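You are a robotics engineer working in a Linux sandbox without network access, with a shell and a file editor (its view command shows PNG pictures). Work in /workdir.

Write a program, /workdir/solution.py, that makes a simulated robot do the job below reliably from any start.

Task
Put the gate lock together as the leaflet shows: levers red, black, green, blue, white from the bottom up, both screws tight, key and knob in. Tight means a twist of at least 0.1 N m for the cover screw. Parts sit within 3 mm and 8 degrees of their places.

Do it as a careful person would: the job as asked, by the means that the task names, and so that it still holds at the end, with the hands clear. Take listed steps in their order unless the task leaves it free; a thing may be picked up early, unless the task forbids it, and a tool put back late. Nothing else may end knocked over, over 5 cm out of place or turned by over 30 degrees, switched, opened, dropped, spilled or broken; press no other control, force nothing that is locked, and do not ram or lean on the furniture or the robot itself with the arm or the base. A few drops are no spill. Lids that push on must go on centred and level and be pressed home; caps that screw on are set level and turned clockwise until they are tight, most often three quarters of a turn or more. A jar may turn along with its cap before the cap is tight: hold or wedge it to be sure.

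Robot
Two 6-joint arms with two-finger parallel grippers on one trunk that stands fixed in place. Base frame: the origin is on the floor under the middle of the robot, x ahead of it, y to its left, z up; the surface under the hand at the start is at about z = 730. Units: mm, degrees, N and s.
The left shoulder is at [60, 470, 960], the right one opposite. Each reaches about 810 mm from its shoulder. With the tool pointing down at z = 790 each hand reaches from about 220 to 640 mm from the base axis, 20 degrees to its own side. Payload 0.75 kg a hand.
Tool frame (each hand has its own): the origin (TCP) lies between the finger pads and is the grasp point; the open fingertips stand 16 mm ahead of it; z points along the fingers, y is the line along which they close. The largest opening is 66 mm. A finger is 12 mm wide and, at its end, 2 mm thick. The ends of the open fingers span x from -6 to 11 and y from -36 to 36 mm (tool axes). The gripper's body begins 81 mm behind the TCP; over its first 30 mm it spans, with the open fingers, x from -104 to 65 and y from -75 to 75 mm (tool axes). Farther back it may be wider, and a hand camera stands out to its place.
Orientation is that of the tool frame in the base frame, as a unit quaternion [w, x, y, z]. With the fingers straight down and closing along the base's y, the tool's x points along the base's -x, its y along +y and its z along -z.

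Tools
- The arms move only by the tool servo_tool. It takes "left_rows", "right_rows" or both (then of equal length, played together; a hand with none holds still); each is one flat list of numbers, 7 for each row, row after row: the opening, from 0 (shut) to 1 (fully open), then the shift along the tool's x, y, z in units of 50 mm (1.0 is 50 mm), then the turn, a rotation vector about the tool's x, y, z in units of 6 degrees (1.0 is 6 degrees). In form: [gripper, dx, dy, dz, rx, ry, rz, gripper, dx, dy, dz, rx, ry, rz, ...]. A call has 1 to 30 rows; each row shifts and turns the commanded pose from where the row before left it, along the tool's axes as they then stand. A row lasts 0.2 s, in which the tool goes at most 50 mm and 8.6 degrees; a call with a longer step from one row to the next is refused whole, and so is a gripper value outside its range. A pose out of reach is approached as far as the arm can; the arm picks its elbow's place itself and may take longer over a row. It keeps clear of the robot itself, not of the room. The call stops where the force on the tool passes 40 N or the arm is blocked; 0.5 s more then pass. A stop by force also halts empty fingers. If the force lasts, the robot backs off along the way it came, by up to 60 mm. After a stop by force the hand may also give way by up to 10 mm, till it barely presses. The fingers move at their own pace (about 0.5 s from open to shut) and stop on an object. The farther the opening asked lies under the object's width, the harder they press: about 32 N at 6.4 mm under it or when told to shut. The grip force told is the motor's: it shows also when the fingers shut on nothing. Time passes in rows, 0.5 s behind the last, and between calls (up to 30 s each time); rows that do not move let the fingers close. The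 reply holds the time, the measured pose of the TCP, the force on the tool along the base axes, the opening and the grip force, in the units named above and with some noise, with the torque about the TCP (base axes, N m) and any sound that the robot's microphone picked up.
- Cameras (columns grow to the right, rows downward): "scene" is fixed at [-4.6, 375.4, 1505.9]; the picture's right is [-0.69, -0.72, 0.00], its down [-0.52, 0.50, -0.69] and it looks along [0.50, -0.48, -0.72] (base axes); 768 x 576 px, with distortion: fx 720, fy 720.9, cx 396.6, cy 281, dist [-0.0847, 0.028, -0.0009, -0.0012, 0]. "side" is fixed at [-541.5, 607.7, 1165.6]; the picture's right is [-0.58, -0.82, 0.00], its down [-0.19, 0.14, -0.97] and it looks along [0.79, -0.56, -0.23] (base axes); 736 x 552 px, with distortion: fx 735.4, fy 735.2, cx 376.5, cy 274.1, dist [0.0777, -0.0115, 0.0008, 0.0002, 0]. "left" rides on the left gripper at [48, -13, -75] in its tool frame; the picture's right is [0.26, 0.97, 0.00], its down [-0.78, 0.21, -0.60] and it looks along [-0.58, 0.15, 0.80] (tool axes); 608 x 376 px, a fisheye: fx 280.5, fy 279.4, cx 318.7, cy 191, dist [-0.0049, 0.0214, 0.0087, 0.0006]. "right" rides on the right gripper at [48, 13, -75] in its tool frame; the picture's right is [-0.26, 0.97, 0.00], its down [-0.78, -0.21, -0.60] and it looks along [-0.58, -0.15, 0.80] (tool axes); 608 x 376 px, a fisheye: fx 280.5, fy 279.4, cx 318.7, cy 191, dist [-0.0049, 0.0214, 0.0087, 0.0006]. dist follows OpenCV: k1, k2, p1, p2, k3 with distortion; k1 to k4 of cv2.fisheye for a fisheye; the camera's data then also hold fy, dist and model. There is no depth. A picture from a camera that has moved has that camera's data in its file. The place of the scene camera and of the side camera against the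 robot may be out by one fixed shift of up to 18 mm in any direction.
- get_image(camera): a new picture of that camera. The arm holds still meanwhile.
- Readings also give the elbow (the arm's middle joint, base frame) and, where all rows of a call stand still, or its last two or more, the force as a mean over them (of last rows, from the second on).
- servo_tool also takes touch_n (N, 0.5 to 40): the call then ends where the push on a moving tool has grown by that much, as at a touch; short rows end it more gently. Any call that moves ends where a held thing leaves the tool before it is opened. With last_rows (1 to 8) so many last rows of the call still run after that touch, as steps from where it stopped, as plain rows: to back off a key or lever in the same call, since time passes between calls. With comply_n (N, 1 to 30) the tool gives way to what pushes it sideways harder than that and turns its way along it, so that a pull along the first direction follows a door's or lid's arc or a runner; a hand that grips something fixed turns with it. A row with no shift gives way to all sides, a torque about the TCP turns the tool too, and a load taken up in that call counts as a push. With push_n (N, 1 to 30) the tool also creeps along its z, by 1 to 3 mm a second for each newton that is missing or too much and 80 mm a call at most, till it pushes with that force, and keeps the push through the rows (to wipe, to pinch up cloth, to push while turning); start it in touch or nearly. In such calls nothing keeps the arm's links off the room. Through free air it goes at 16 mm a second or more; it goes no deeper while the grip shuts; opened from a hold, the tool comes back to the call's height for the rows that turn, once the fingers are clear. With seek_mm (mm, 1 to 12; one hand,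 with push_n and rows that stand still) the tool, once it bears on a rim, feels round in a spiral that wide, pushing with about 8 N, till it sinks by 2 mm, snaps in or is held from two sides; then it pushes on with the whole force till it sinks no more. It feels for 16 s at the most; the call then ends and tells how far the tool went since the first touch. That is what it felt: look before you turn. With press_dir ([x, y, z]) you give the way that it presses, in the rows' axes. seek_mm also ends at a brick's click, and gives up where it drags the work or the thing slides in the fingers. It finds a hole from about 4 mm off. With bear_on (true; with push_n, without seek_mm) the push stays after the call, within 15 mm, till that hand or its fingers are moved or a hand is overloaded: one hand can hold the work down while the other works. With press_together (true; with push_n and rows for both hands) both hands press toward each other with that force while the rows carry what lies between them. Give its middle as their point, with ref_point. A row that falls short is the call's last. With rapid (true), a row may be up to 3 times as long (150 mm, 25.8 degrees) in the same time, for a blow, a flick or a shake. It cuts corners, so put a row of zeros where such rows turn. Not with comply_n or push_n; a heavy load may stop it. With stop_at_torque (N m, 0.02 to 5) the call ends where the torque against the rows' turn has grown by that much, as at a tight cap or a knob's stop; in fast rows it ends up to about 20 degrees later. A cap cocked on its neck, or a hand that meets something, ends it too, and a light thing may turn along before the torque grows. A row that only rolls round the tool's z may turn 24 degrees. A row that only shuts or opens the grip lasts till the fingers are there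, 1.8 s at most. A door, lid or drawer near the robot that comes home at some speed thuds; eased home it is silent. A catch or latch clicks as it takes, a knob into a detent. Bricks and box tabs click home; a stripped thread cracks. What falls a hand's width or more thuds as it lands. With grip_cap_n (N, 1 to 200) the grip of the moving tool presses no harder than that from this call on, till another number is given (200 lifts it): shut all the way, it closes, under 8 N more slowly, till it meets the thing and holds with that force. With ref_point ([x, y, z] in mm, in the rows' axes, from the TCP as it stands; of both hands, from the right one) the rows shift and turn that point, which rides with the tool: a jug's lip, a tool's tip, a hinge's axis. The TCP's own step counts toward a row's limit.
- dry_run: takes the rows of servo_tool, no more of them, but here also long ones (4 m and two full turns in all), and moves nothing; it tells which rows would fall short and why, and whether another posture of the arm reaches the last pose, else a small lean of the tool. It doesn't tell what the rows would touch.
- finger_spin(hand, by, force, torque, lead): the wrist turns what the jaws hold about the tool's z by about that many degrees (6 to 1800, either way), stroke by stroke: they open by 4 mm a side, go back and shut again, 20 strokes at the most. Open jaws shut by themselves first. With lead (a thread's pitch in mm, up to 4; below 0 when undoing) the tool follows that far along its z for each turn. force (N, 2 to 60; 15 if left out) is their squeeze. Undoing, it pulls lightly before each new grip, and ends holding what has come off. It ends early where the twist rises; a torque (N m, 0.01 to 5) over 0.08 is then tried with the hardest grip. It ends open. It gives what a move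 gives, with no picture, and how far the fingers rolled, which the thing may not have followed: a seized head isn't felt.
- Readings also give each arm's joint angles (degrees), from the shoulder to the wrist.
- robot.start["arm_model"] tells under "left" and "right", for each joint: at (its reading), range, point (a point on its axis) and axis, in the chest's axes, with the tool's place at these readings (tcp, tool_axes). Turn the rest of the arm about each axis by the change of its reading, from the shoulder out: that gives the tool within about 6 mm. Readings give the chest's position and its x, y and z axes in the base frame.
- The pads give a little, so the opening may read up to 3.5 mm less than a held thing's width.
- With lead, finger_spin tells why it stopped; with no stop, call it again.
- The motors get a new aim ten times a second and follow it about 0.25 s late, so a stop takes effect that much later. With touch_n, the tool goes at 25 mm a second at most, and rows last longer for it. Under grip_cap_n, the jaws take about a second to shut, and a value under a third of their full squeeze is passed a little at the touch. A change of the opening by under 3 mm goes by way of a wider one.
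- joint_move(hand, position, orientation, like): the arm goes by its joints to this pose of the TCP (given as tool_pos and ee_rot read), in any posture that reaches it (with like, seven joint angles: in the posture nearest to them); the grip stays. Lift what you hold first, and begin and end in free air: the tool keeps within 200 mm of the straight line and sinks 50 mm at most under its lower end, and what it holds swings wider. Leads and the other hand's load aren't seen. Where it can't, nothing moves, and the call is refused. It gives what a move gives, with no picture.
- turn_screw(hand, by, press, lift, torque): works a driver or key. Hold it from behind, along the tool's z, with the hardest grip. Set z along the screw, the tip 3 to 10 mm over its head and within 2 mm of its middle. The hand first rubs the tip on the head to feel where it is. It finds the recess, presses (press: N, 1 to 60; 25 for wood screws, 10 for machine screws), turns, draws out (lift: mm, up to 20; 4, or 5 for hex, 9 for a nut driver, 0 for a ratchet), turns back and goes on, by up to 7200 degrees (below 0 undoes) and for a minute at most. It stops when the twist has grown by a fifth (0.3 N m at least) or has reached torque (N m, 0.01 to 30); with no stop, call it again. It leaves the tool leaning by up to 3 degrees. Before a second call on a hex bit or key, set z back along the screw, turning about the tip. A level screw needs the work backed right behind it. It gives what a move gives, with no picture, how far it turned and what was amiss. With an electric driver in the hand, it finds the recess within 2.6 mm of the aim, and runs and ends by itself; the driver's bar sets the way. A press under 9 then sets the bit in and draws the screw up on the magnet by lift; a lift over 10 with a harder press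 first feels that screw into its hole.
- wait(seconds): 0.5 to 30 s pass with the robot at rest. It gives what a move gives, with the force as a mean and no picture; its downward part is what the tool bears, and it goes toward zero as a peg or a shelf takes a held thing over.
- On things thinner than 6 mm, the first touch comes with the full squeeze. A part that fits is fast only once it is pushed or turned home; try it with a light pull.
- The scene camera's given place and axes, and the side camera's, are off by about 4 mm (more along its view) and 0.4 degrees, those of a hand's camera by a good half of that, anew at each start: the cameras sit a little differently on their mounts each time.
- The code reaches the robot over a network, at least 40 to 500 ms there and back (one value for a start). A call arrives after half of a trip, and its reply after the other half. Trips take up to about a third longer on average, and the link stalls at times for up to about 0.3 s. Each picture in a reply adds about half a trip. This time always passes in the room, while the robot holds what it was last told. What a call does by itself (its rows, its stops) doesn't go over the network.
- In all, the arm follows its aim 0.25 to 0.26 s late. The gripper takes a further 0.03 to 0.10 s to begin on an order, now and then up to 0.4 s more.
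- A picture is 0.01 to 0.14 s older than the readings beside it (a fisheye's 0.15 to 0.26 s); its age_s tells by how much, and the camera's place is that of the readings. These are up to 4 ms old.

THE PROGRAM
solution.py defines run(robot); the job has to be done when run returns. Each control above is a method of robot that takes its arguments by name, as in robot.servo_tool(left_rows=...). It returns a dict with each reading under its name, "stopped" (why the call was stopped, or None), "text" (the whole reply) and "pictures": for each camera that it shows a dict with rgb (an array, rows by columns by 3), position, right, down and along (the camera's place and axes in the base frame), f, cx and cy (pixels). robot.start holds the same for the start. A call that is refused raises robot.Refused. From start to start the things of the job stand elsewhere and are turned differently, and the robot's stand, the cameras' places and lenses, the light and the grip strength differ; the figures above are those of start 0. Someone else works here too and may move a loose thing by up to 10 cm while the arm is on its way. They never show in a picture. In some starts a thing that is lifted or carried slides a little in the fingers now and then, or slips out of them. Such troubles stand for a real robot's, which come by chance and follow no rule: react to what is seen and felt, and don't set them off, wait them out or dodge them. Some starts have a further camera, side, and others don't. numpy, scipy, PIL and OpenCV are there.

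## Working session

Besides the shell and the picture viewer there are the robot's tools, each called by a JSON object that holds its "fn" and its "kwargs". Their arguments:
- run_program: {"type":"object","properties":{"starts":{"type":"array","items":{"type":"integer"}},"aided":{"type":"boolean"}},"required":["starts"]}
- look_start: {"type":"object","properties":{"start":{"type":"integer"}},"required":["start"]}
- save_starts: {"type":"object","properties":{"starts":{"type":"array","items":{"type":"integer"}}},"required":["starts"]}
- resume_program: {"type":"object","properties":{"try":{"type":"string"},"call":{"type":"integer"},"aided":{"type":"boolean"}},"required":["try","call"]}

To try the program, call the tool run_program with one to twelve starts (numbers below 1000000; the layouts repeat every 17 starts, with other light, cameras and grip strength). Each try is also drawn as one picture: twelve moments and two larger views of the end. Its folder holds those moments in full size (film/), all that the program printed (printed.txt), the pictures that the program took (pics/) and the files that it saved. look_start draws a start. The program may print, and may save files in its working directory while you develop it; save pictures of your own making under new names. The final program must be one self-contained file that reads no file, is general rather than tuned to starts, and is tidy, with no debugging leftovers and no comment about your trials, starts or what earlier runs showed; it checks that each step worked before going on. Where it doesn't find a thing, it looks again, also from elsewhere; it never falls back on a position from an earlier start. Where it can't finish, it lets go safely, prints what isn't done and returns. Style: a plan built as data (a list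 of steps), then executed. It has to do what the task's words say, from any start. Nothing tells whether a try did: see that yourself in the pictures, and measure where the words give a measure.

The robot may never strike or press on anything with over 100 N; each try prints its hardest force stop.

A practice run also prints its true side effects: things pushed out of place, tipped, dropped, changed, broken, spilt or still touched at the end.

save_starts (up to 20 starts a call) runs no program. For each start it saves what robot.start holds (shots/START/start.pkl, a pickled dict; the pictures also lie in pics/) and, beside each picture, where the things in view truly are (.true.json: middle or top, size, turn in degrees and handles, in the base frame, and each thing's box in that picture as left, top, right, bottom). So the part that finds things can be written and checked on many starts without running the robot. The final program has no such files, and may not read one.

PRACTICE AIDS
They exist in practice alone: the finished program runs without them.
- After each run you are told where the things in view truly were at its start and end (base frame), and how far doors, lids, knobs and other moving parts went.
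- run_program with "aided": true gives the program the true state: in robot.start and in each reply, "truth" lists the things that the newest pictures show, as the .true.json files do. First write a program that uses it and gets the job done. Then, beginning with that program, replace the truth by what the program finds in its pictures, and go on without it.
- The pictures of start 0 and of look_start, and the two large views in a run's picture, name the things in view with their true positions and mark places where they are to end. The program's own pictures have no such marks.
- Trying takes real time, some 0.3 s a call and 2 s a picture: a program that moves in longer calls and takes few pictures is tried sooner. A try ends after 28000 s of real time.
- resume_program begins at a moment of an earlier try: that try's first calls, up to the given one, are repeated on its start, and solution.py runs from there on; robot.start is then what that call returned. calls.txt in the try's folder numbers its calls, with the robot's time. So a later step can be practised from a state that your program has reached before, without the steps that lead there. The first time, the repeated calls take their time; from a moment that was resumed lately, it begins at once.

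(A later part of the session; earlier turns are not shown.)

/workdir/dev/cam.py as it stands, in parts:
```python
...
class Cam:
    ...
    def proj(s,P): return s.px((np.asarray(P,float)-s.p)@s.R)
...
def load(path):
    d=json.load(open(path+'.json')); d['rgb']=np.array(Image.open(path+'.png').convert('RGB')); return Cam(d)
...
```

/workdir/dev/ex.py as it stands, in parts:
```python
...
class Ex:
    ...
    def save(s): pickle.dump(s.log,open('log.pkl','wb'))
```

View /workdir/m1.png

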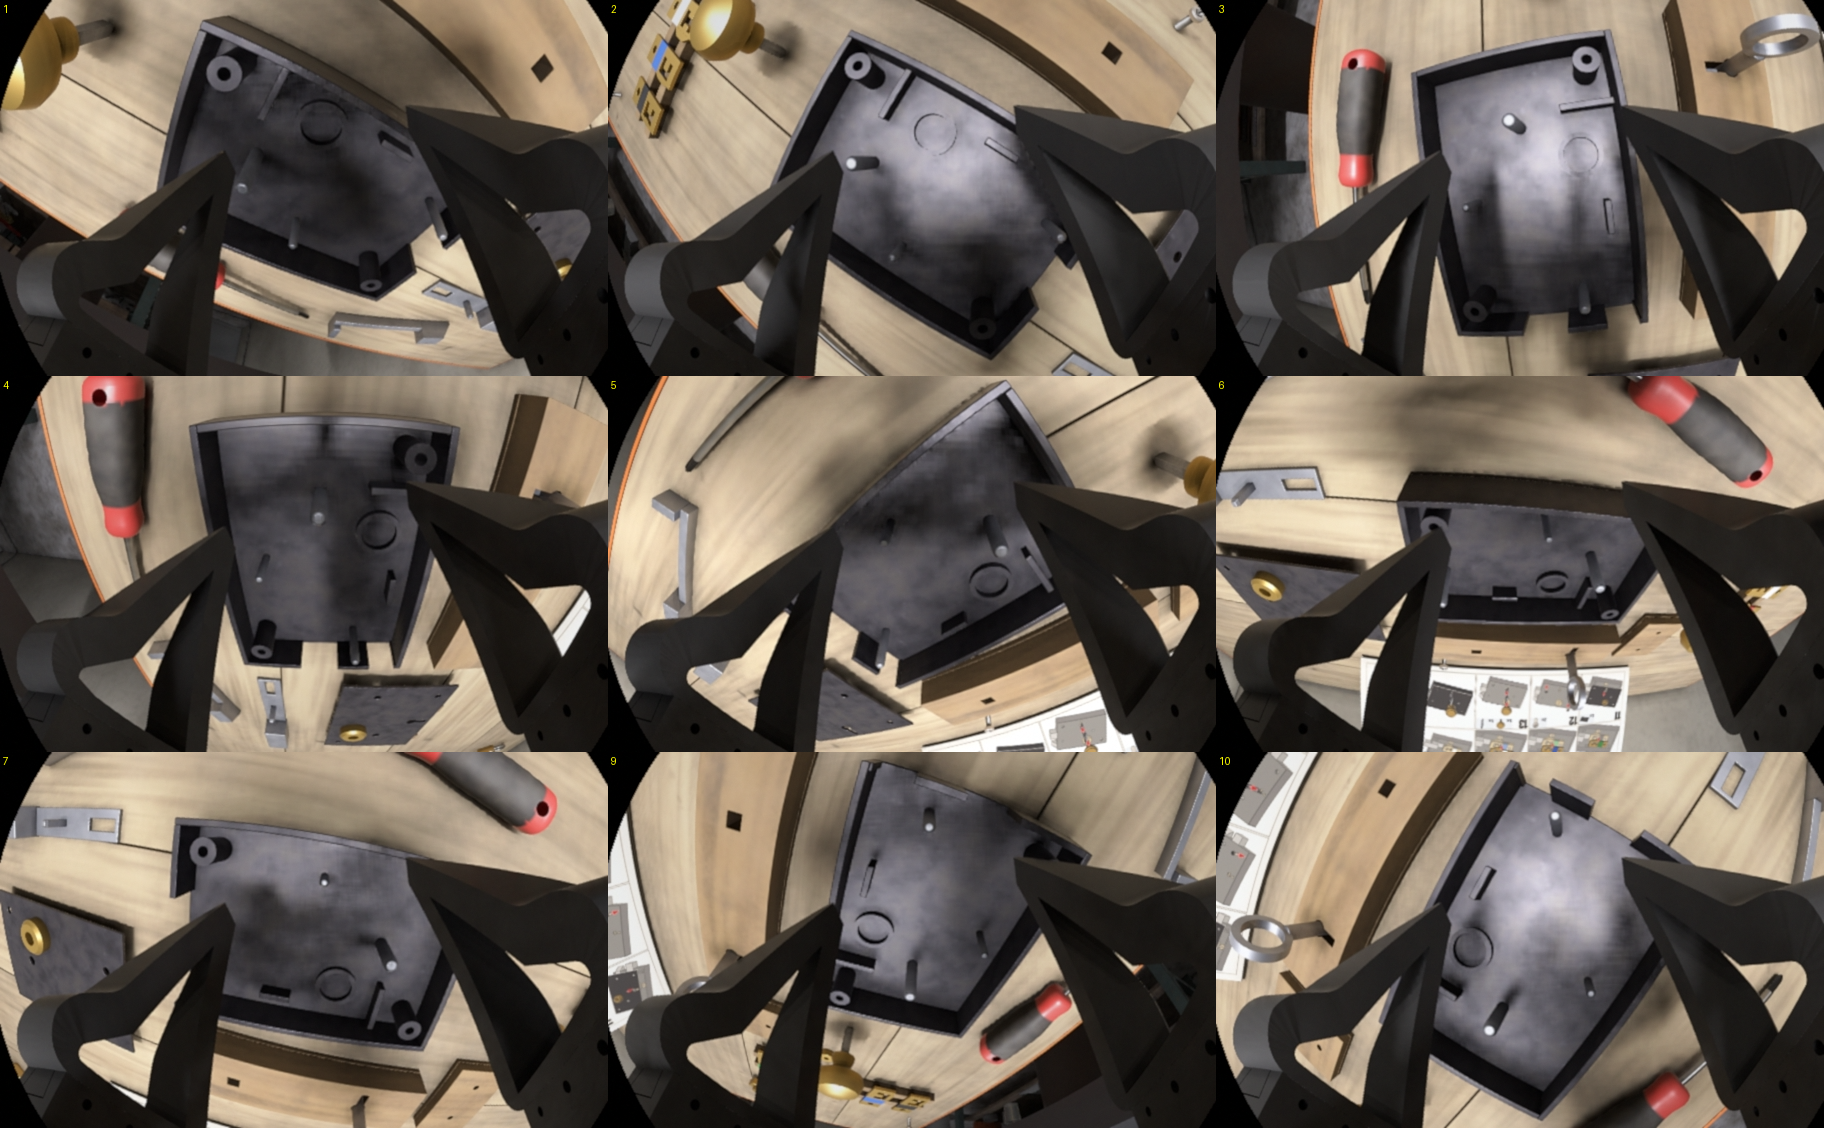

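```bash
cd /workdir; cat > dev/showidx.py <<'EOF'
import sys,pickle,numpy as np
from PIL import Image, ImageDraw
L=pickle.load(open(sys.argv[1]+'/log.pkl','rb'))
if len(sys.argv)==2:
    import itertools
    for t,g in itertools.groupby(enumerate(L),lambda x:x[1]['tag']):
        g=list(g); print(t,g[0][0],g[-1][0],end='; ')
    sys.exit()
idx=[int(k) for k in sys.argv[2].split(',')]
cols=int(sys.argv[3]); sc=float(sys.argv[4]); crop=[int(k) for k in sys.argv[5].split(',')] if len(sys.argv)>5 else [0,0,608,376]
w,h=int((crop[2]-crop[0])*sc),int((crop[3]-crop[1])*sc)
M=Image.new('RGB',(w*cols,h*((len(idx)+cols-1)//cols)))
for n,i in enumerate(idx):
    im=Image.fromarray(L[i]['pic']['rgb']).crop(crop).resize((w,h),Image.LANCZOS); ImageDraw.Draw(im).text((3,3),str(i)+' '+L[i]['tag'],fill=(255,255,0)); M.paste(im,((n%cols)*w,(n//cols)*h))
M.save('/workdir/m1.png')
EOF
python3 dev/showidx.py runs/004_start2; python3 dev/showidx.py runs/004_start2 15,19,22,28,29,30,32,34,42,44,46,48 4 1.3 140,30,500,340
```

```text
case 0 12; cover 13 25; bolt 26 38; latch 39 48; driver 49 57; key 58 64; knob 65 69; screw 70 73; lever 74 85; follower 86 94; 
```

View /workdir/m1.png

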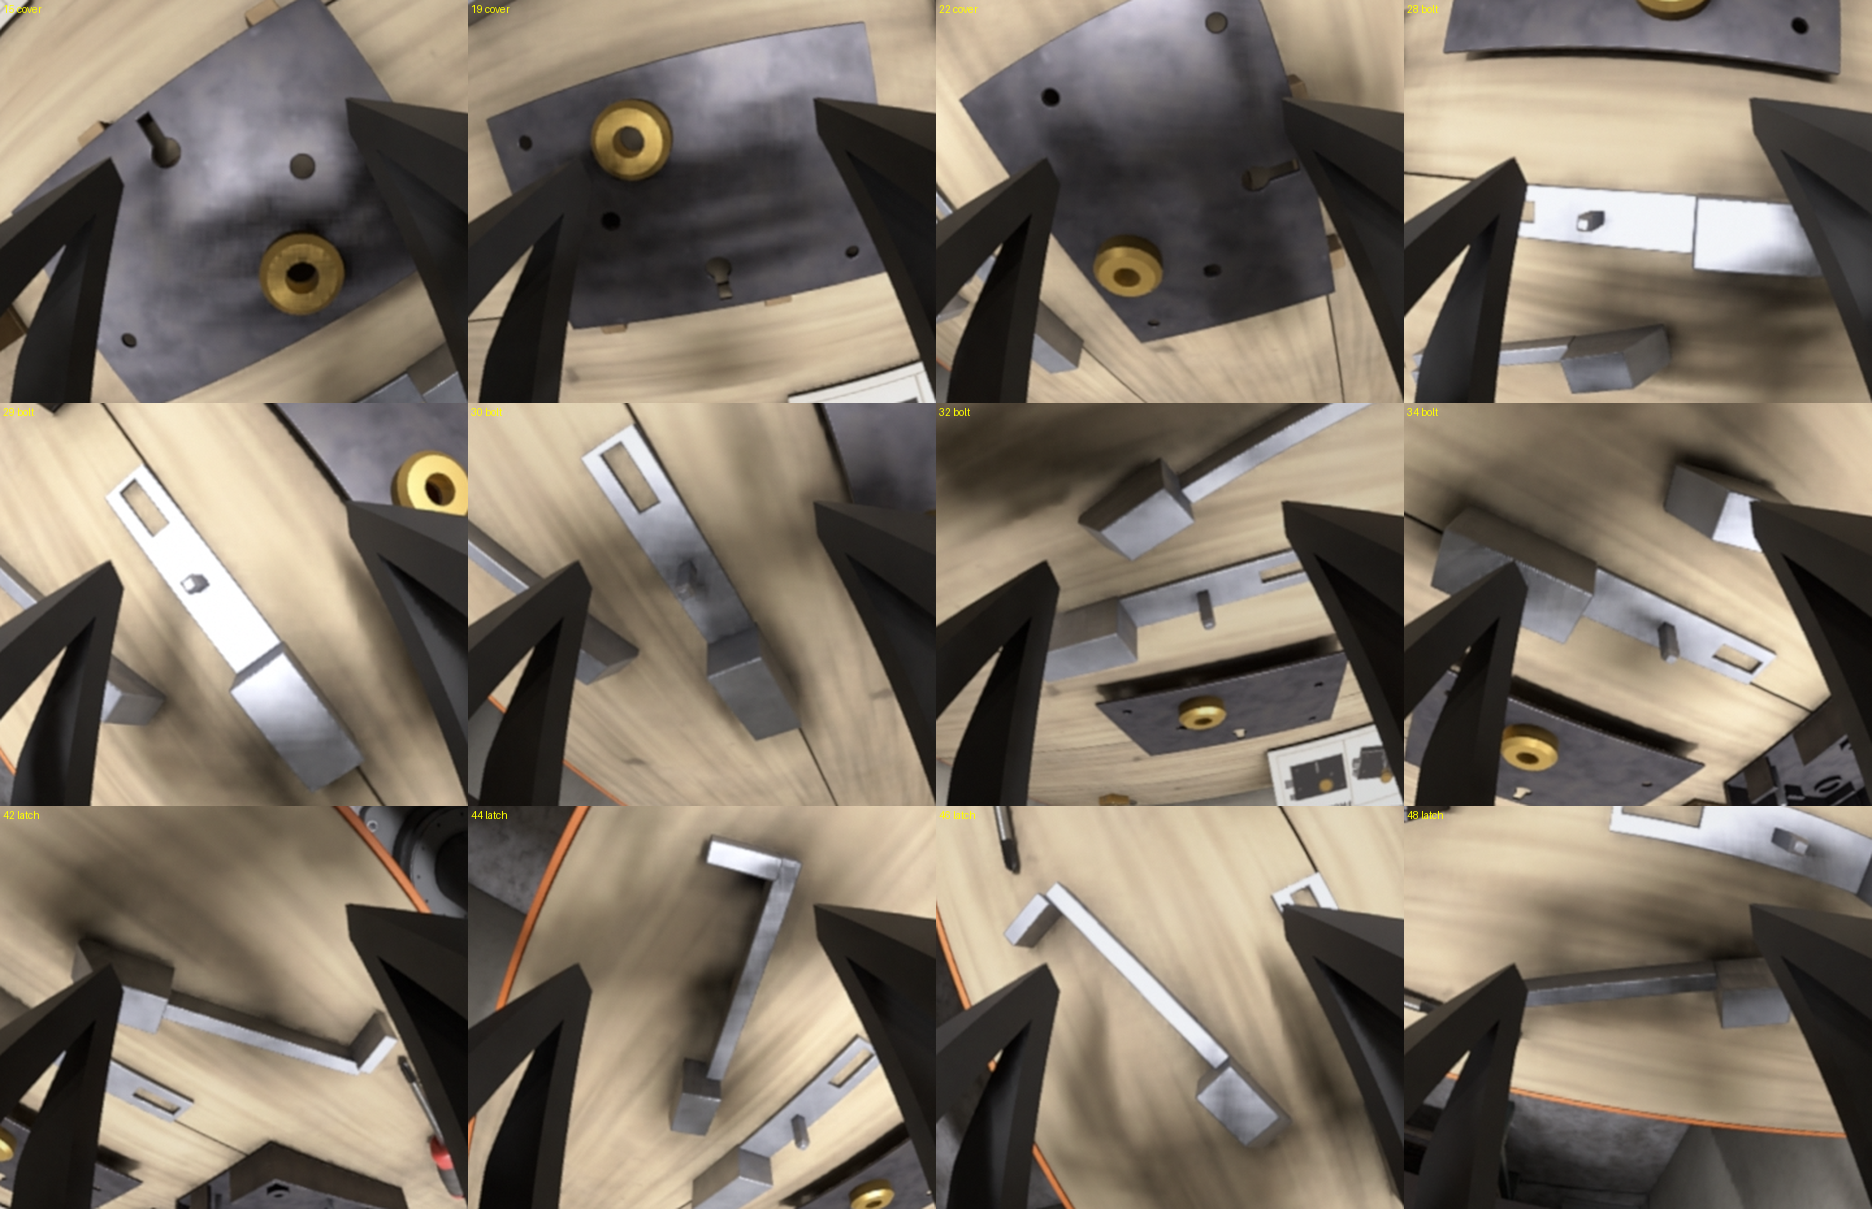

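```bash
cd /workdir; python3 dev/showidx.py runs/004_start2 51,54,61,63,66,69,75,77,80,87,90,93 4 1.3 140,30,500,340
```

```text
(no output)
```

View /workdir/m1.png

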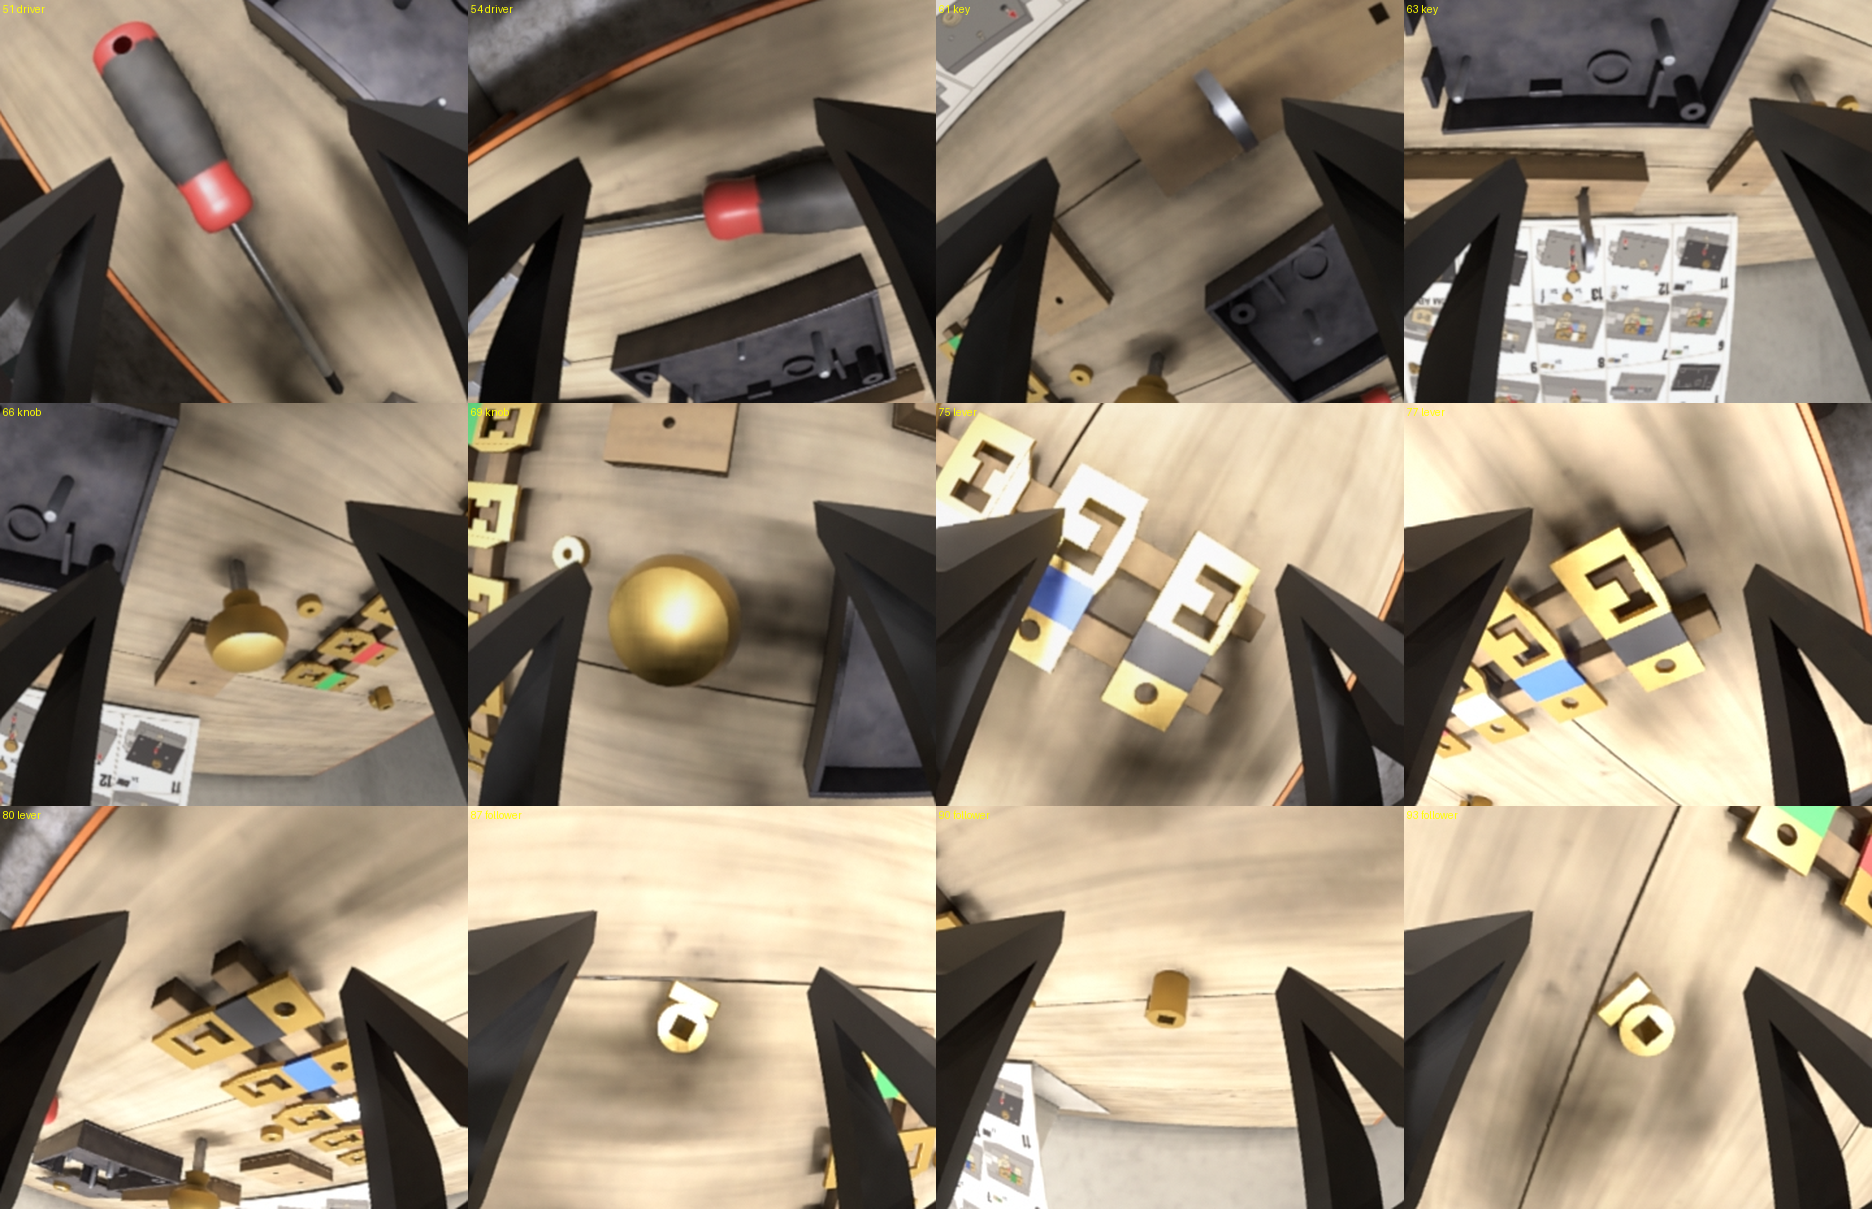

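```bash
cd /workdir; which gcc g++ cc; cat > dev/shape.py <<'EOF'
import numpy as np, cv2
from scipy.spatial.transform import Rotation as Rot
def unit(v): return v/(np.linalg.norm(v,axis=-1,keepdims=True)+1e-12)
def circle(x,y,r,n=20):
    a=np.arange(n)*2*np.pi/n; r=r*(1+0.33*(np.pi/n)**2)
    return np.c_[x+r*np.cos(a),y+r*np.sin(a)]
def rect(x0,x1,y0,y1): return np.array([[x0,y0],[x1,y0],[x1,y1],[x0,y1]],float)
def prism(poly,z0,z1):
    poly=np.asarray(poly,float); return np.array([np.c_[poly,np.full(len(poly),z)] for z in (z0,z1)])
def box(x0,x1,y0,y1,z0,z1): return prism(rect(x0,x1,y0,y1),z0,z1)
def lathe(prof,x=0,y=0,n=20): return np.array([np.c_[circle(x,y,r,n),np.full(n,z)] for r,z in prof])
def rod(x,y,r,z0,z1,n=16): return lathe([(r,z0),(r,z1)],x,y,n)
class Shape:
    """solids: (rings, kind, material); kind: solid, hole (through), pit (blind), mark"""
    def __init__(s,solids,step=2.0,counts=None):
        tri=[];tn=[];tw=[];E=[];tm=[]
        for si,(rings,kind,mat) in enumerate(solids):
            rings=np.asarray(rings,float); m,k=rings.shape[:2]; nx=np.roll(rings,-1,1)
            sg=1 if kind in('solid','mark') else -1
            side=unit(np.cross(nx[1:]-rings[:-1],rings[1:]-nx[:-1]))*sg
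            c0,c1=rings[0].mean(0),rings[-1].mean(0)
            up=unit(np.cross(rings[-1]-c1,nx[-1]-c1).sum(0)); dn=-unit(np.cross(rings[0]-c0,nx[0]-c0).sum(0))
            if kind=='pit': dn=up
            nn=np.concatenate([np.tile(dn,(1,k,1)),side,np.tile(up,(1,k,1))])
            for i in range(m):
                if kind=='mark' and i==0: continue
                for j in range(k): E.append((rings[i,j],nx[i,j],nn[i,j] if kind!='mark' else up,nn[i+1,j],kind=='mark',si))
            if kind=='mark': continue
            for i in range(m-1):
                for j in range(k):
                    E.append((rings[i,j],rings[i+1,j],side[i,j-1],side[i,j],False,si))
                    tri+=[(rings[i,j],nx[i,j],nx[i+1,j]),(rings[i,j],nx[i+1,j],rings[i+1,j])]; tn+=[side[i,j]]*2; tw+=[1,1]; tm+=[si]*2
            for i,nrm,w in((0,dn,-1 if kind=='hole' else 1),(-1,up,sg)):
                for j in range(1,k-1):
                    t=(rings[i,0],rings[i,j],rings[i,j+1]); a=np.cross(t[1]-t[0],t[2]-t[0])@up
                    if abs(a)>1e-6: tri.append(t); tn.append(nrm); tw.append(w*np.sign(a)); tm.append(si)
        s.tri=np.array(tri);s.tn=np.array(tn);s.tw=np.array(tw,np.float32);s.tm=np.array(tm);s.solids=solids
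        A,B,N1,N2,mark,si=[np.array(x) for x in zip(*E)]
        ln=np.linalg.norm(B-A,axis=1)
        s.counts=np.maximum(1,np.round(ln/step)).astype(int) if counts is None else counts
        e=np.repeat(np.arange(len(A)),s.counts); f=np.concatenate([(np.arange(n)+.5)/n for n in s.counts])
        s.P=A[e]+(B-A)[e]*f[:,None]; s.T=unit(B-A)[e]; s.N1=N1[e]; s.N2=N2[e]; s.len=(ln/s.counts)[e]; s.si=si[e]
        s.sharp=((N1*N2).sum(1)<0.8)[e]|mark[e]
    def hides(s,eye,P,gap=0.7):
        f=((eye-s.tri[:,0])*s.tn).sum(1)>0; t=s.tri[f]-eye
        c=np.cross(t,np.roll(t,-1,1)); det=(c[:,0]*t[:,2]).sum(1); c=(c*np.sign(det)[:,None,None]).astype(np.float32)
        d=P-eye; L=np.linalg.norm(d,axis=1,keepdims=True); d=(d*(1-gap/L)+1e-3*np.array([.31,.57,.13])).astype(np.float32)
        a,b,g=d@c[:,0].T,d@c[:,1].T,d@c[:,2].T
        return (((a>0)&(b>0)&(g>0)&(a+b+g>np.abs(det)))@s.tw[f])>0.5
    def seen(s,eye):
        v=unit(eye-s.P); a,b=(v*s.N1).sum(1),(v*s.N2).sum(1)
        i=np.flatnonzero(np.where(s.sharp,(a>0.03)|(b>0.03),a*b<0))
        q=s.P[i]+0.15*(s.N1[i]+s.N2[i])
        return i[~s.hides(eye,q)]
def T4(R=None,p=(0,0,0)):
    T=np.eye(4); T[:3,3]=p
    if R is not None: T[:3,:3]=R
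    return T
def inv(T): return T4(T[:3,:3].T,-T[:3,:3].T@T[:3,3])
def app(T,P): return np.asarray(P,float)@T[:3,:3].T+T[:3,3]
def twist(x): return T4(Rot.from_rotvec(np.radians(x[3:])).as_matrix(),x[:3])
def untwist(T): return np.r_[T[:3,3],np.degrees(Rot.from_matrix(T[:3,:3]).as_rotvec())]
def prep(rgb): return cv2.GaussianBlur(np.sqrt(rgb.astype(np.float32)+6)*16,(0,0),0.6)
def sample(im,uv): return cv2.remap(im,uv[...,0].astype(np.float32),uv[...,1].astype(np.float32),cv2.INTER_LINEAR,borderMode=cv2.BORDER_REPLICATE)
def outline(cam,T,sh,mask=None,others=()):
    """T: part in camera frame"""
    i=sh.seen(inv(T)[:3,3]); P=app(T,sh.P[i])
    for o,To in others:
        k=~o.hides(inv(To)[:3,3],app(inv(To),P)); i=i[k];P=P[k]
    u=cam.px(P); d=cam.px(P+0.2*sh.T[i]@T[:3,:3].T)-u; w=np.linalg.norm(d,axis=1)*5*sh.len[i]; t=unit(d)
    H,W=cam.rgb.shape[:2]
    k=(u[:,0]>3)&(u[:,0]<W-4)&(u[:,1]>3)&(u[:,1]<H-4)
    if mask is not None: k[k]=~mask[u[k,1].round().astype(int),u[k,0].round().astype(int)]
    return i[k],u[k],np.c_[t[k,1],-t[k,0]],np.minimum(w[k],4)
def edges(im,u,n,W,gmin=2.5):
    st=0.5; o=np.arange(-W-1.5,W+1.51,st); t=np.c_[-n[:,1],n[:,0]]
    uv=u[:,None]+n[:,None]*o[None,:,None]
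    v=(sample(im,uv)+sample(im,uv+t[:,None])+sample(im,uv-t[:,None]))/3
    g=np.linalg.norm(v[:,2:]-v[:,:-2],axis=2)/1.732; o=o[1:-1]
    m=g[:,1:-1]; pk=(m>=g[:,2:])&(m>g[:,:-2])
    sc=pk*(m/(m+2*gmin))**2*np.exp(-0.5*(o[1:-1]/(0.6*W))**2)
    j=sc.argmax(1); r=np.arange(len(u)); a,b,c=g[r,j],g[r,j+1],g[r,j+2]
    off=o[j+1]+st*np.clip(0.5*(a-c)/(a-2*b+c-1e-6),-1,1)
    return off,(b*b/(b*b+gmin*gmin))*pk[r,j]*(b>0.5*gmin)
def jac(cam,T,P,n):
    c=app(T,P); u=cam.px(c)
    g=np.stack([((cam.px(c+e*0.01)-u)*n).sum(1)*100 for e in np.eye(3)],1)@T[:3,:3]
    return np.c_[g,np.radians(np.cross(P,g))]
def fit(cam,im,T,sh,mask=None,sig=(30,30,30,8,8,8),Ws=(10,7,5,3,3,2,2),others=(),T0=None):
    T0=T if T0 is None else T0; Lp=np.diag(1/np.array(sig,float)**2)
    for W in Ws:
        i,u,n,l=outline(cam,T,sh,mask,others)
        if len(i)<8: return T,0,0,Lp
        off,q=edges(im,u,n,W); J=jac(cam,T,sh.P[i],n); x=np.zeros(6); e=untwist(inv(T0)@T)
        for c in (W*0.7,W*0.45,W*0.3):
            w=q*l/4/(1+((off-J@x)/c)**2)**2/(0.25*W)**2
            H=J.T@(J*w[:,None])+Lp; x=np.linalg.solve(H,J.T@(w*off)-Lp@e)
        T=T@twist(x)
    r=off-J@x; good=q*l*np.exp(-0.5*(r/0.6)**2)
    return T,good.sum()/l.sum(),good.sum(),H
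def draw(cam,items,sc=2,mask=None,gamma=0.7,crop=None):
    im=(255*(cam.rgb/255.)**gamma).astype(np.uint8); im=cv2.resize(im,None,fx=sc,fy=sc,interpolation=cv2.INTER_CUBIC); U=[]
    for k,(sh,T) in enumerate(items):
        i,u,n,l=outline(cam,T,sh,mask); U.append(u)
        for p in (u+.5)*sc-.5: cv2.circle(im,(int(p[0]*16),int(p[1]*16)),12,[(0,255,0),(255,0,0),(0,200,255),(255,0,255)][k%4],-1,cv2.LINE_AA,4)
    if crop is not None:
        U=np.concatenate(U); c=(U.min(0)+U.max(0))/2*sc if len(U) else np.zeros(2); im=cv2.getRectSubPix(im,crop,(float(c[0]),float(c[1])))
    return im
def grid(ims,cols,path='/workdir/m1.png'):
    h=max(i.shape[0] for i in ims);w=max(i.shape[1] for i in ims); M=np.zeros((h*((len(ims)+cols-1)//cols),w*cols,3),np.uint8)
    for n,i in enumerate(ims): M[n//cols*h:n//cols*h+i.shape[0],n%cols*w:n%cols*w+i.shape[1]]=i
    cv2.imwrite(path,M[...,::-1])
EOF
cd dev; cat > t1.py <<'EOF'
from shape import *; from cam import *; from kin import *
import pickle,glob
L=pickle.load(open('../runs/004_start2/log.pkl','rb'))
M={}
for h in('left','right'):
    ims=[l['pic']['rgb'] for l in L if l['h']==h]+[np.array(Image.open(f)) for f in glob.glob(f'../shots/*/pics/000_{h}.png')]
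    a=np.percentile(np.array(ims).max(-1),85,axis=0)
    M[h]=cv2.dilate((a<105).astype(np.uint8),np.ones((5,5)))>0
pickle.dump(M,open('openmask.pkl','wb'))
wall=[(85,-60),(85,-22),(81,-22),(81,-56),(-81,-56),(-81,56),(85,56),(85,60),(-85,60),(-85,-60)]
sh=Shape([(prism(wall,0,32),'solid','d'),(box(-81,85,-56,56,0,4),'solid','d')],3)
ims=[];Ts={}
for k in range(13):
    c=Cam(L[k]['pic']); T=inv(T4(c.R,c.p))@T4(rz(-85),[452,-247,730])
    im=prep(c.rgb); best=None
    for d in [(a,b) for a in(-8,0,8) for b in (-8,0,8)]:
        r=fit(c,im,T@T4(None,[*d,0]),sh,M['right'],Ws=(16,12,10,7,5,3,3,2,2))
        if best is None or r[2]>best[2]: best=r
    Ts[k]=best[0]
    E=T4(rz(-85),[452,-247,730])@inv(best[0])
    print(k,round(best[1],2),(E[:3,3]-c.p).round(1),untwist(E@inv(T4(c.R,c.p)))[3:].round(1))
    if k in(2,3,4,7,9,10): ims.append(draw(c,[(sh,best[0])],1.4,M['right'],crop=(600,500)))
pickle.dump(Ts,open('caseT.pkl','wb'))
grid(ims,3)
EOF
time python3 t1.py
```

```text
0 0.58 [ -1.3 -18.    9.6] [4.4 0.5 0. ]
1 0.56 [-1.3 -6.   0.8] [ 1.8  0.4 -0.3]
2 0.66 [ 4.8 -5.  -0.5] [ 1.7  1.  -0.3]
3 0.62 [ 7.5 -3.4  1.9] [ 1.9  1.5 -0. ]
4 0.57 [ 7.1 -6.   2.2] [ 1.3  3.  -0.3]
5 0.72 [17.8 -2.7 16.3] [ 1.1  8.  -0. ]
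6 0.56 [ 5.2  4.5 11. ] [-0.6  3.3 -1.6]
7 0.65 [ 3.4 -2.6  1. ] [ 1.7  1.3 -0. ]
8 0.44 [ 5.3 -4.6  7.4] [ 0.9  3.6 -0.4]
9 0.61 [-11.4  -0.2   4. ] [ 1.2 -3.2 -0.1]
10 0.58 [ 2.2 -5.3 -2.8] [ 0.3  1.7 -1.1]
11 0.67 [ 5.7 -7.6 -3. ] [ 0.2  1.6 -1.3]
12 0.65 [-15.9  -9.   16.4] [ 2.1 -5.2 -0.2]which: no gcc in (/usr/local/sbin:/usr/local/bin:/usr/sbin:/usr/bin:/sbin:/bin)
which: no g++ in (/usr/local/sbin:/usr/local/bin:/usr/sbin:/usr/bin:/sbin:/bin)
which: no cc in (/usr/local/sbin:/usr/local/bin:/usr/sbin:/usr/bin:/sbin:/bin)

real	0m6.849s
user	0m6.183s
sys	0m0.495s
```

View /workdir/m1.png

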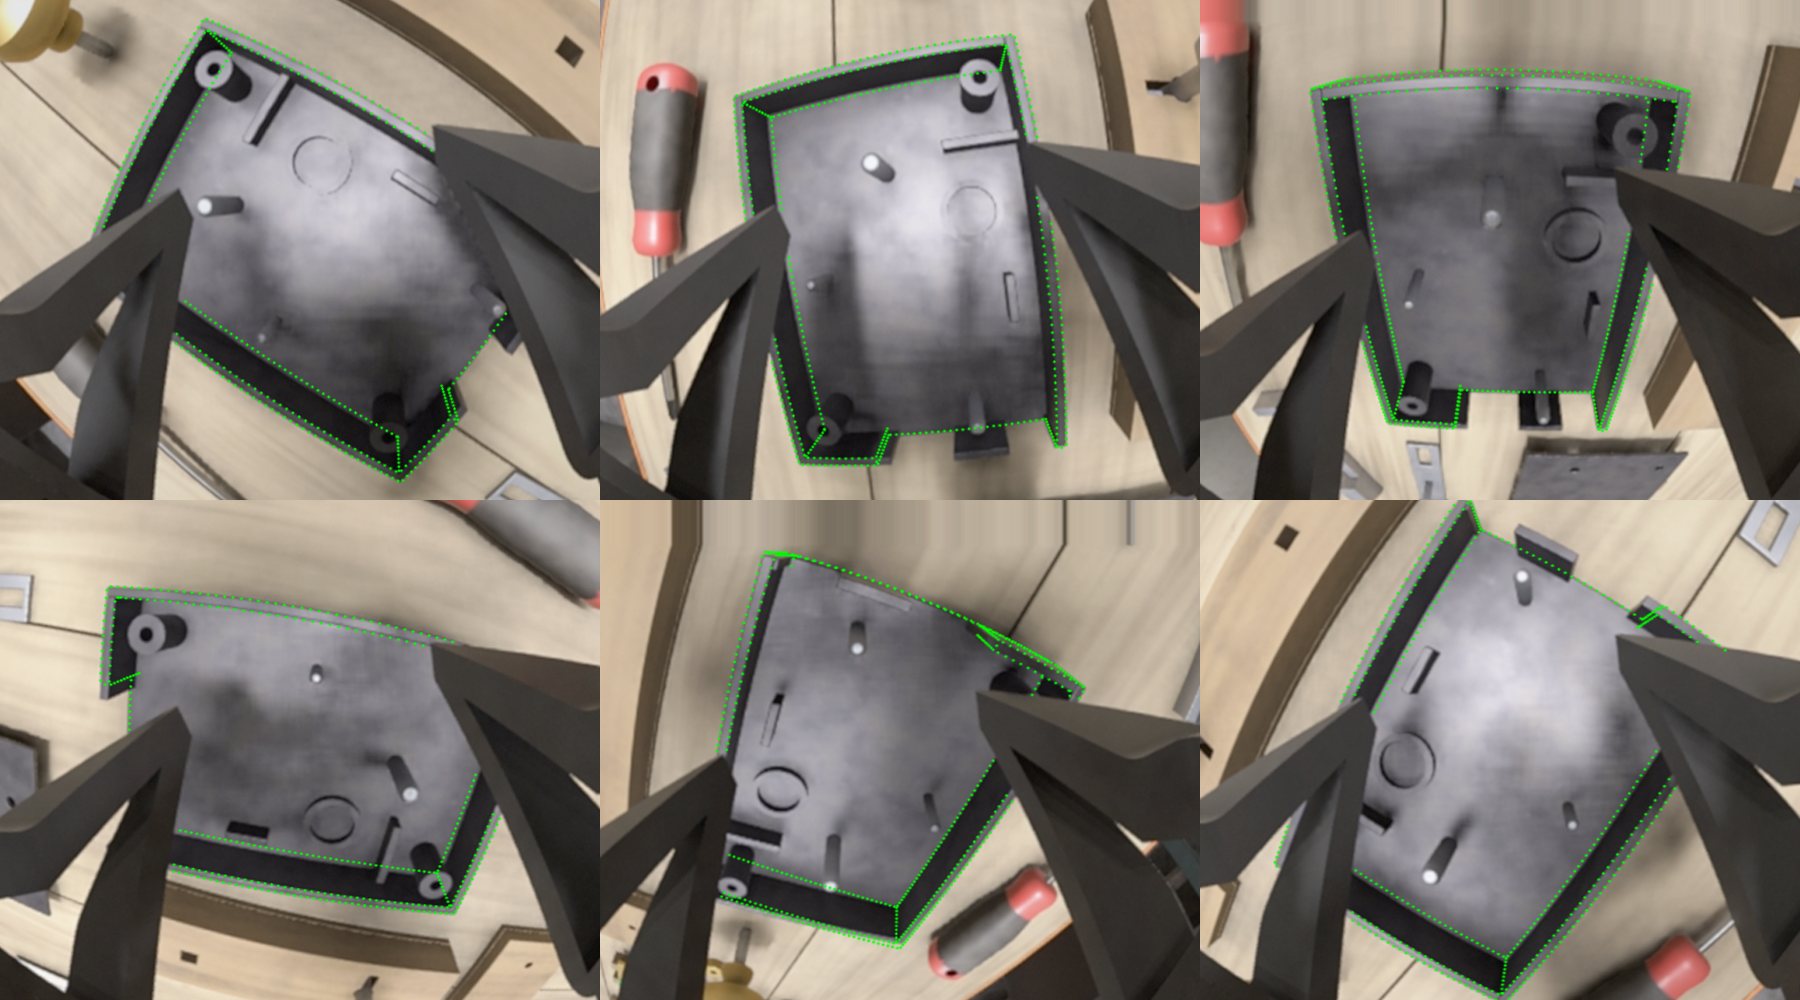

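```bash
cd /workdir/dev; cat > t2.py <<'EOF'
from shape import *; from cam import *; from kin import *
import pickle
L=pickle.load(open('../runs/004_start2/log.pkl','rb')); Ts=pickle.load(open('caseT.pkl','rb'))
C={}
for k,T in Ts.items():
    c=Cam(L[k]['pic']); I=inv(T); c.R=I[:3,:3]; c.p=I[:3,3]; C[k]=c
F=dict(bossA={2:(249,66),3:(369,61),7:(408,278)},post={2:(243,163),3:(293,120),7:(391,213),10:(274,277)},cup={2:(327,132),3:(365,155),7:(336,231),10:(257,195)},
pin={2:(283,257),3:(250,208),7:(324,129),10:(375,241)},bossB={2:(374,327),3:(259,311),7:(203,99)},loc={2:(452,238),3:(369,309),10:(340,65)},
rib0={3:(344,108),7:(376,238)},rib1={3:(398,101),7:(370,277)},g0={3:(392,200),7:(290,247),10:(257,143)},g1={3:(394,233),7:(260,244),10:(268,114)},w0={3:(352,329),10:(378,48)},w1={3:(391,326),10:(338,27)})
for n,o in F.items():
    P=tri([(C[k],uv) for k,uv in o.items()]); print(n,P.round(1),[np.linalg.norm(C[k].proj(P)-uv).round(1) for k,uv in o.items()])
EOF
python3 t2.py
cat > bundle.py <<'EOF'
from shape import *; from cam import *; from kin import *
import pickle
def bundle(make,par,free,views,Ws=(4,3,3,2,2,2,1.5,1.5),step=1.5,psig=(20,20,20,5,5,5),prior=3.0,verbose=True):
    """views: list of dict(cam,im,T,mask,[sig],[T0])"""
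    par=dict(par); n=len(free); p0=np.array([par[k] for k in free],float)
    for v in views: v.setdefault('T0',v['T'].copy())
    for W in Ws:
        sh=Shape(make(**par),step); D=[(Shape(make(**{**par,k:par[k]+0.02}),counts=sh.counts).P-sh.P)/0.02 for k in free]
        data=[]
        for v in views:
            i,u,nn,l=outline(v['cam'],v['T'],sh,v['mask'],v.get('others',()))
            if len(i)<5: data.append(None); continue
            off,q=edges(v['im'],u,nn,W); J=jac(v['cam'],v['T'],sh.P[i],nn)
            Js=np.stack([(d[i]*J[:,:3]).sum(1) for d in D],1) if n else np.zeros((len(i),0))
            data.append((off,q*l/4,J,Js,l))
        N=n+6*len(views); x=np.zeros(N)
        for c in (0.7*W,0.5*W,0.35*W):
            H=np.zeros((N,N)); b=np.zeros(N); H[:n,:n]+=np.eye(n)/prior**2; b[:n]-=(np.array([par[k] for k in free])-p0)/prior**2
            for m,(v,d) in enumerate(zip(views,data)):
                ix=np.r_[np.arange(n),n+6*m+np.arange(6)]; Lp=np.diag(1/np.array(v.get('sig',psig),float)**2)
                H[np.ix_(ix[n:],ix[n:])]+=Lp; b[ix[n:]]-=Lp@untwist(inv(v['T0'])@v['T'])
                if d is None: continue
                off,q,J,Js,l=d; A=np.c_[Js,J]; r=off-A@x[ix]; w=q/(1+(r/c)**2)**2/(0.25*W)**2
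                H[np.ix_(ix,ix)]+=A.T@(A*w[:,None]); b[ix]+=A.T@(w*off)
                v['score']=(4*q*np.exp(-.5*(r/.6)**2)).sum()/l.sum()
            x=np.linalg.solve(H,b)
        for k,d in zip(free,x): par[k]+=d
        for m,v in enumerate(views): v['T']=v['T']@twist(x[n+6*m:n+6*m+6])
    sd=np.sqrt(np.diag(np.linalg.inv(H)))[:n]
    if verbose:
        print(', '.join(f'{k}={par[k]:.2f}'+(f'(~{s:.1f})' if s>0.15 else '') for k,s in zip(free,sd))); print('scores',[round(float(v.get('score',0)),2) for v in views])
    return par,Shape(make(**par),step)
def view(l,T,mask):
    c=Cam(l['pic']); return dict(cam=c,im=prep(c.rgb),T=T,mask=mask[l['h']],l=l)
MASK=pickle.load(open('/workdir/dev/openmask.pkl','rb'))
EOF
```

```text
bossA [-66.7  42.1  33.5] [np.float64(0.8), np.float64(0.6), np.float64(0.2)]
post [-40.3  -2.1  37.1] [np.float64(0.7), np.float64(0.6), np.float64(0.4), np.float64(0.2)]
cup [-17.9  32.4   4.1] [np.float64(0.8), np.float64(0.3), np.float64(1.1), np.float64(0.7)]
pin [  2.  -36.5  28.4] [np.float64(1.3), np.float64(0.9), np.float64(1.4), np.float64(0.6)]
bossB [ 66.2 -43.2  31.2] [np.float64(0.7), np.float64(0.3), np.float64(0.4)]
loc [66.2 22.8 37.1] [np.float64(1.2), np.float64(1.3), np.float64(1.0)]
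rib0 [-44.   24.7  18.6] [np.float64(3.2), np.float64(2.9)]
rib1 [-45.9  55.1  20.2] [np.float64(1.2), np.float64(1.0)]
g0 [10.5 44.3 14.6] [np.float64(0.8), np.float64(1.3), np.float64(1.7)]
g1 [28.7 43.4 20.8] [np.float64(1.9), np.float64(0.9), np.float64(3.0)]
w0 [85.8 12.2 26.7] [np.float64(1.1), np.float64(1.3)]
w1 [86.2 35.7 26.8] [np.float64(0.2), np.float64(0.2)]
```

```bash
cd /workdir/dev; cat > t3.py <<'EOF'
from bundle import *
L=pickle.load(open('../runs/004_start2/log.pkl','rb')); Ts=pickle.load(open('caseT.pkl','rb'))
def make(H,fl,t,y1,y2,y3,y4,ax,ay,ar,ah,bx,by,hr,px,py,pr,ph,kx,ky,kr,kh,lx,ly,lr,lh,cx,cy,cr,cz,r0,r1,r2,r3,rh,g0,g1,g2,g3,gh,mh):
    a,b=85-t,60-t
    wall=[(85,-60),(85,y1),(a,y1),(a,-b),(-a,-b),(-a,b),(a,b),(a,y4),(85,y4),(85,60),(-85,60),(-85,-60)]
    S=[(prism(wall,0,H),'solid'),(box(-a,85,-b,b,0,fl),'solid'),(box(a,85,y2,y3,fl,mh),'solid'),
       (rod(ax,ay,ar,fl,ah),'solid'),(rod(ax,ay,hr,12,ah,12),'pit'),(rod(bx,by,ar,fl,ah),'solid'),(rod(bx,by,hr,12,ah,12),'pit'),
       (rod(px,py,pr,fl,ph),'solid'),(rod(kx,ky,kr,fl,kh),'solid'),(rod(lx,ly,lr,fl,lh),'solid'),(rod(cx,cy,cr,cz,fl,24),'pit'),
       (box(r0,r1,r2,r3,fl,rh),'solid'),(box(g0,g1,g2,g3,fl,gh),'solid')]
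    return [(*s,'d') for s in S]
par=dict(H=32,fl=5,t=4,y1=-18,y2=12.5,y3=35.5,y4=55,ax=-66.5,ay=42.5,ar=8,ah=32,bx=66.5,by=-42.5,hr=3,px=-40,py=-2,pr=3.5,ph=37,kx=2,ky=-36,kr=2,kh=28,lx=66,ly=23,lr=2.5,lh=37,cx=-18,cy=32,cr=11,cz=2,r0=-46,r1=-43,r2=25,r3=55,rh=19,g0=10,g1=29,g2=42,g3=45,gh=16,mh=28)
V=[view(L[k],Ts[k],MASK) for k in range(1,13)]
for v in V: v['T']=fit(v['cam'],v['im'],v['T'],Shape(make(**par)),v['mask'])[0]
par,sh=bundle(make,par,list(par),V,Ws=(6,5,4,3,3,2,2,2,1.5,1.5),psig=(50,50,50,20,20,20))
grid([draw(v['cam'],[(sh,v['T'])],1.9,v['mask'],crop=(620,620),gamma=0.6) for v in [V[k] for k in (0,2,3,6,7,9)]],3)
for v in V:
    c=v['cam'];E=T4(rz(-85),[452,-247,730])@inv(v['T']); print((E[:3,3]-c.p).round(1),untwist(E@inv(T4(c.R,c.p)))[3:].round(1),v['l']['read']['right_joint angles'])
EOF
time python3 t3.py
```

```text
H=28.55, fl=3.93, t=3.90, y1=-16.12, y2=11.81, y3=35.06, y4=54.60, ax=-67.95, ay=42.96, ar=7.64, ah=29.20, bx=66.08, by=-43.19, hr=2.60, px=-39.93, py=-2.06, pr=3.80, ph=36.47, kx=1.30, ky=-35.95, kr=1.68, kh=26.27(~0.2), lx=66.13, ly=23.01, lr=2.98, lh=35.71(~0.2), cx=-17.45, cy=32.08, cr=12.11, cz=0.50, r0=-44.71, r1=-44.71, r2=24.38, r3=55.22(~0.2), rh=13.96, g0=10.62, g1=29.88, g2=41.69, g3=44.80, gh=13.96, mh=28.81
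scores [0.72, 0.77, 0.76, 0.7, 0.51, 0.7, 0.76, 0.45, 0.7, 0.83, 0.84, 0.46]
[ 1.2 -6.2 -2.4] [ 1.7  1.6 -0.3] [30.2, 41.8, 0.0, 78.2, 0.0, 61.2, 160.6]
[ 4.3 -4.8 -3.6] [ 1.6  0.8 -0.3] [23.4, 24.6, 0.0, 114.6, 46.8, 18.8, 111.5]
[ 5.3 -4.2 -0.6] [ 2.   0.7 -0.1] [18.3, 31.6, 0.0, 99.2, 39.9, 50.3, 72.8]
[ 4.  -6.2 -1.2] [ 1.3  1.8 -0.2] [35.3, 35.3, 0.0, 88.1, 0.3, 56.4, 105.3]
[8.6 1.4 1.8] [ 0.3  3.1 -1.1] [35.6, 30.5, 0.0, 99.0, -0.4, 51.8, 56.2]
[ 6.1 -0.7 -1.1] [ 0.4  1.5 -0.9] [32.8, 13.1, 0.0, 128.2, -1.8, 23.4, 4.3]
[ 4.  -1.7 -1.8] [ 1.5  1.6 -0.1] [31.1, 34.8, 0.0, 88.9, 0.2, 70.4, 1.2]
[ 0.5 -4.4  1.2] [ 1.   1.4 -0.4] [25.4, 27.8, 0.0, 104.1, 0.1, 49.7, -54.1]
[ 0.8 -0.5 -4.5] [ 1.4  1.5 -0.3] [23.1, 30.2, 0.0, 95.6, 0.2, 52.9, -106.7]
[ 1.8 -5.3 -6. ] [ 0.3  1.6 -1.2] [40.1, 30.5, 0.0, 103.1, -40.3, 48.8, -71.7]
[ 4.  -7.9 -5.8] [ 0.1  0.9 -1.3] [33.0, 24.9, 0.0, 116.7, -46.8, 16.4, -114.5]
[-13.   -6.1   9.1] [ 2.1 -3.7 -0.3] [26.3, 37.6, 0.0, 82.0, -0.2, 59.5, -163.6]
real	0m13.599s
user	0m17.890s
sys	0m1.671s
```

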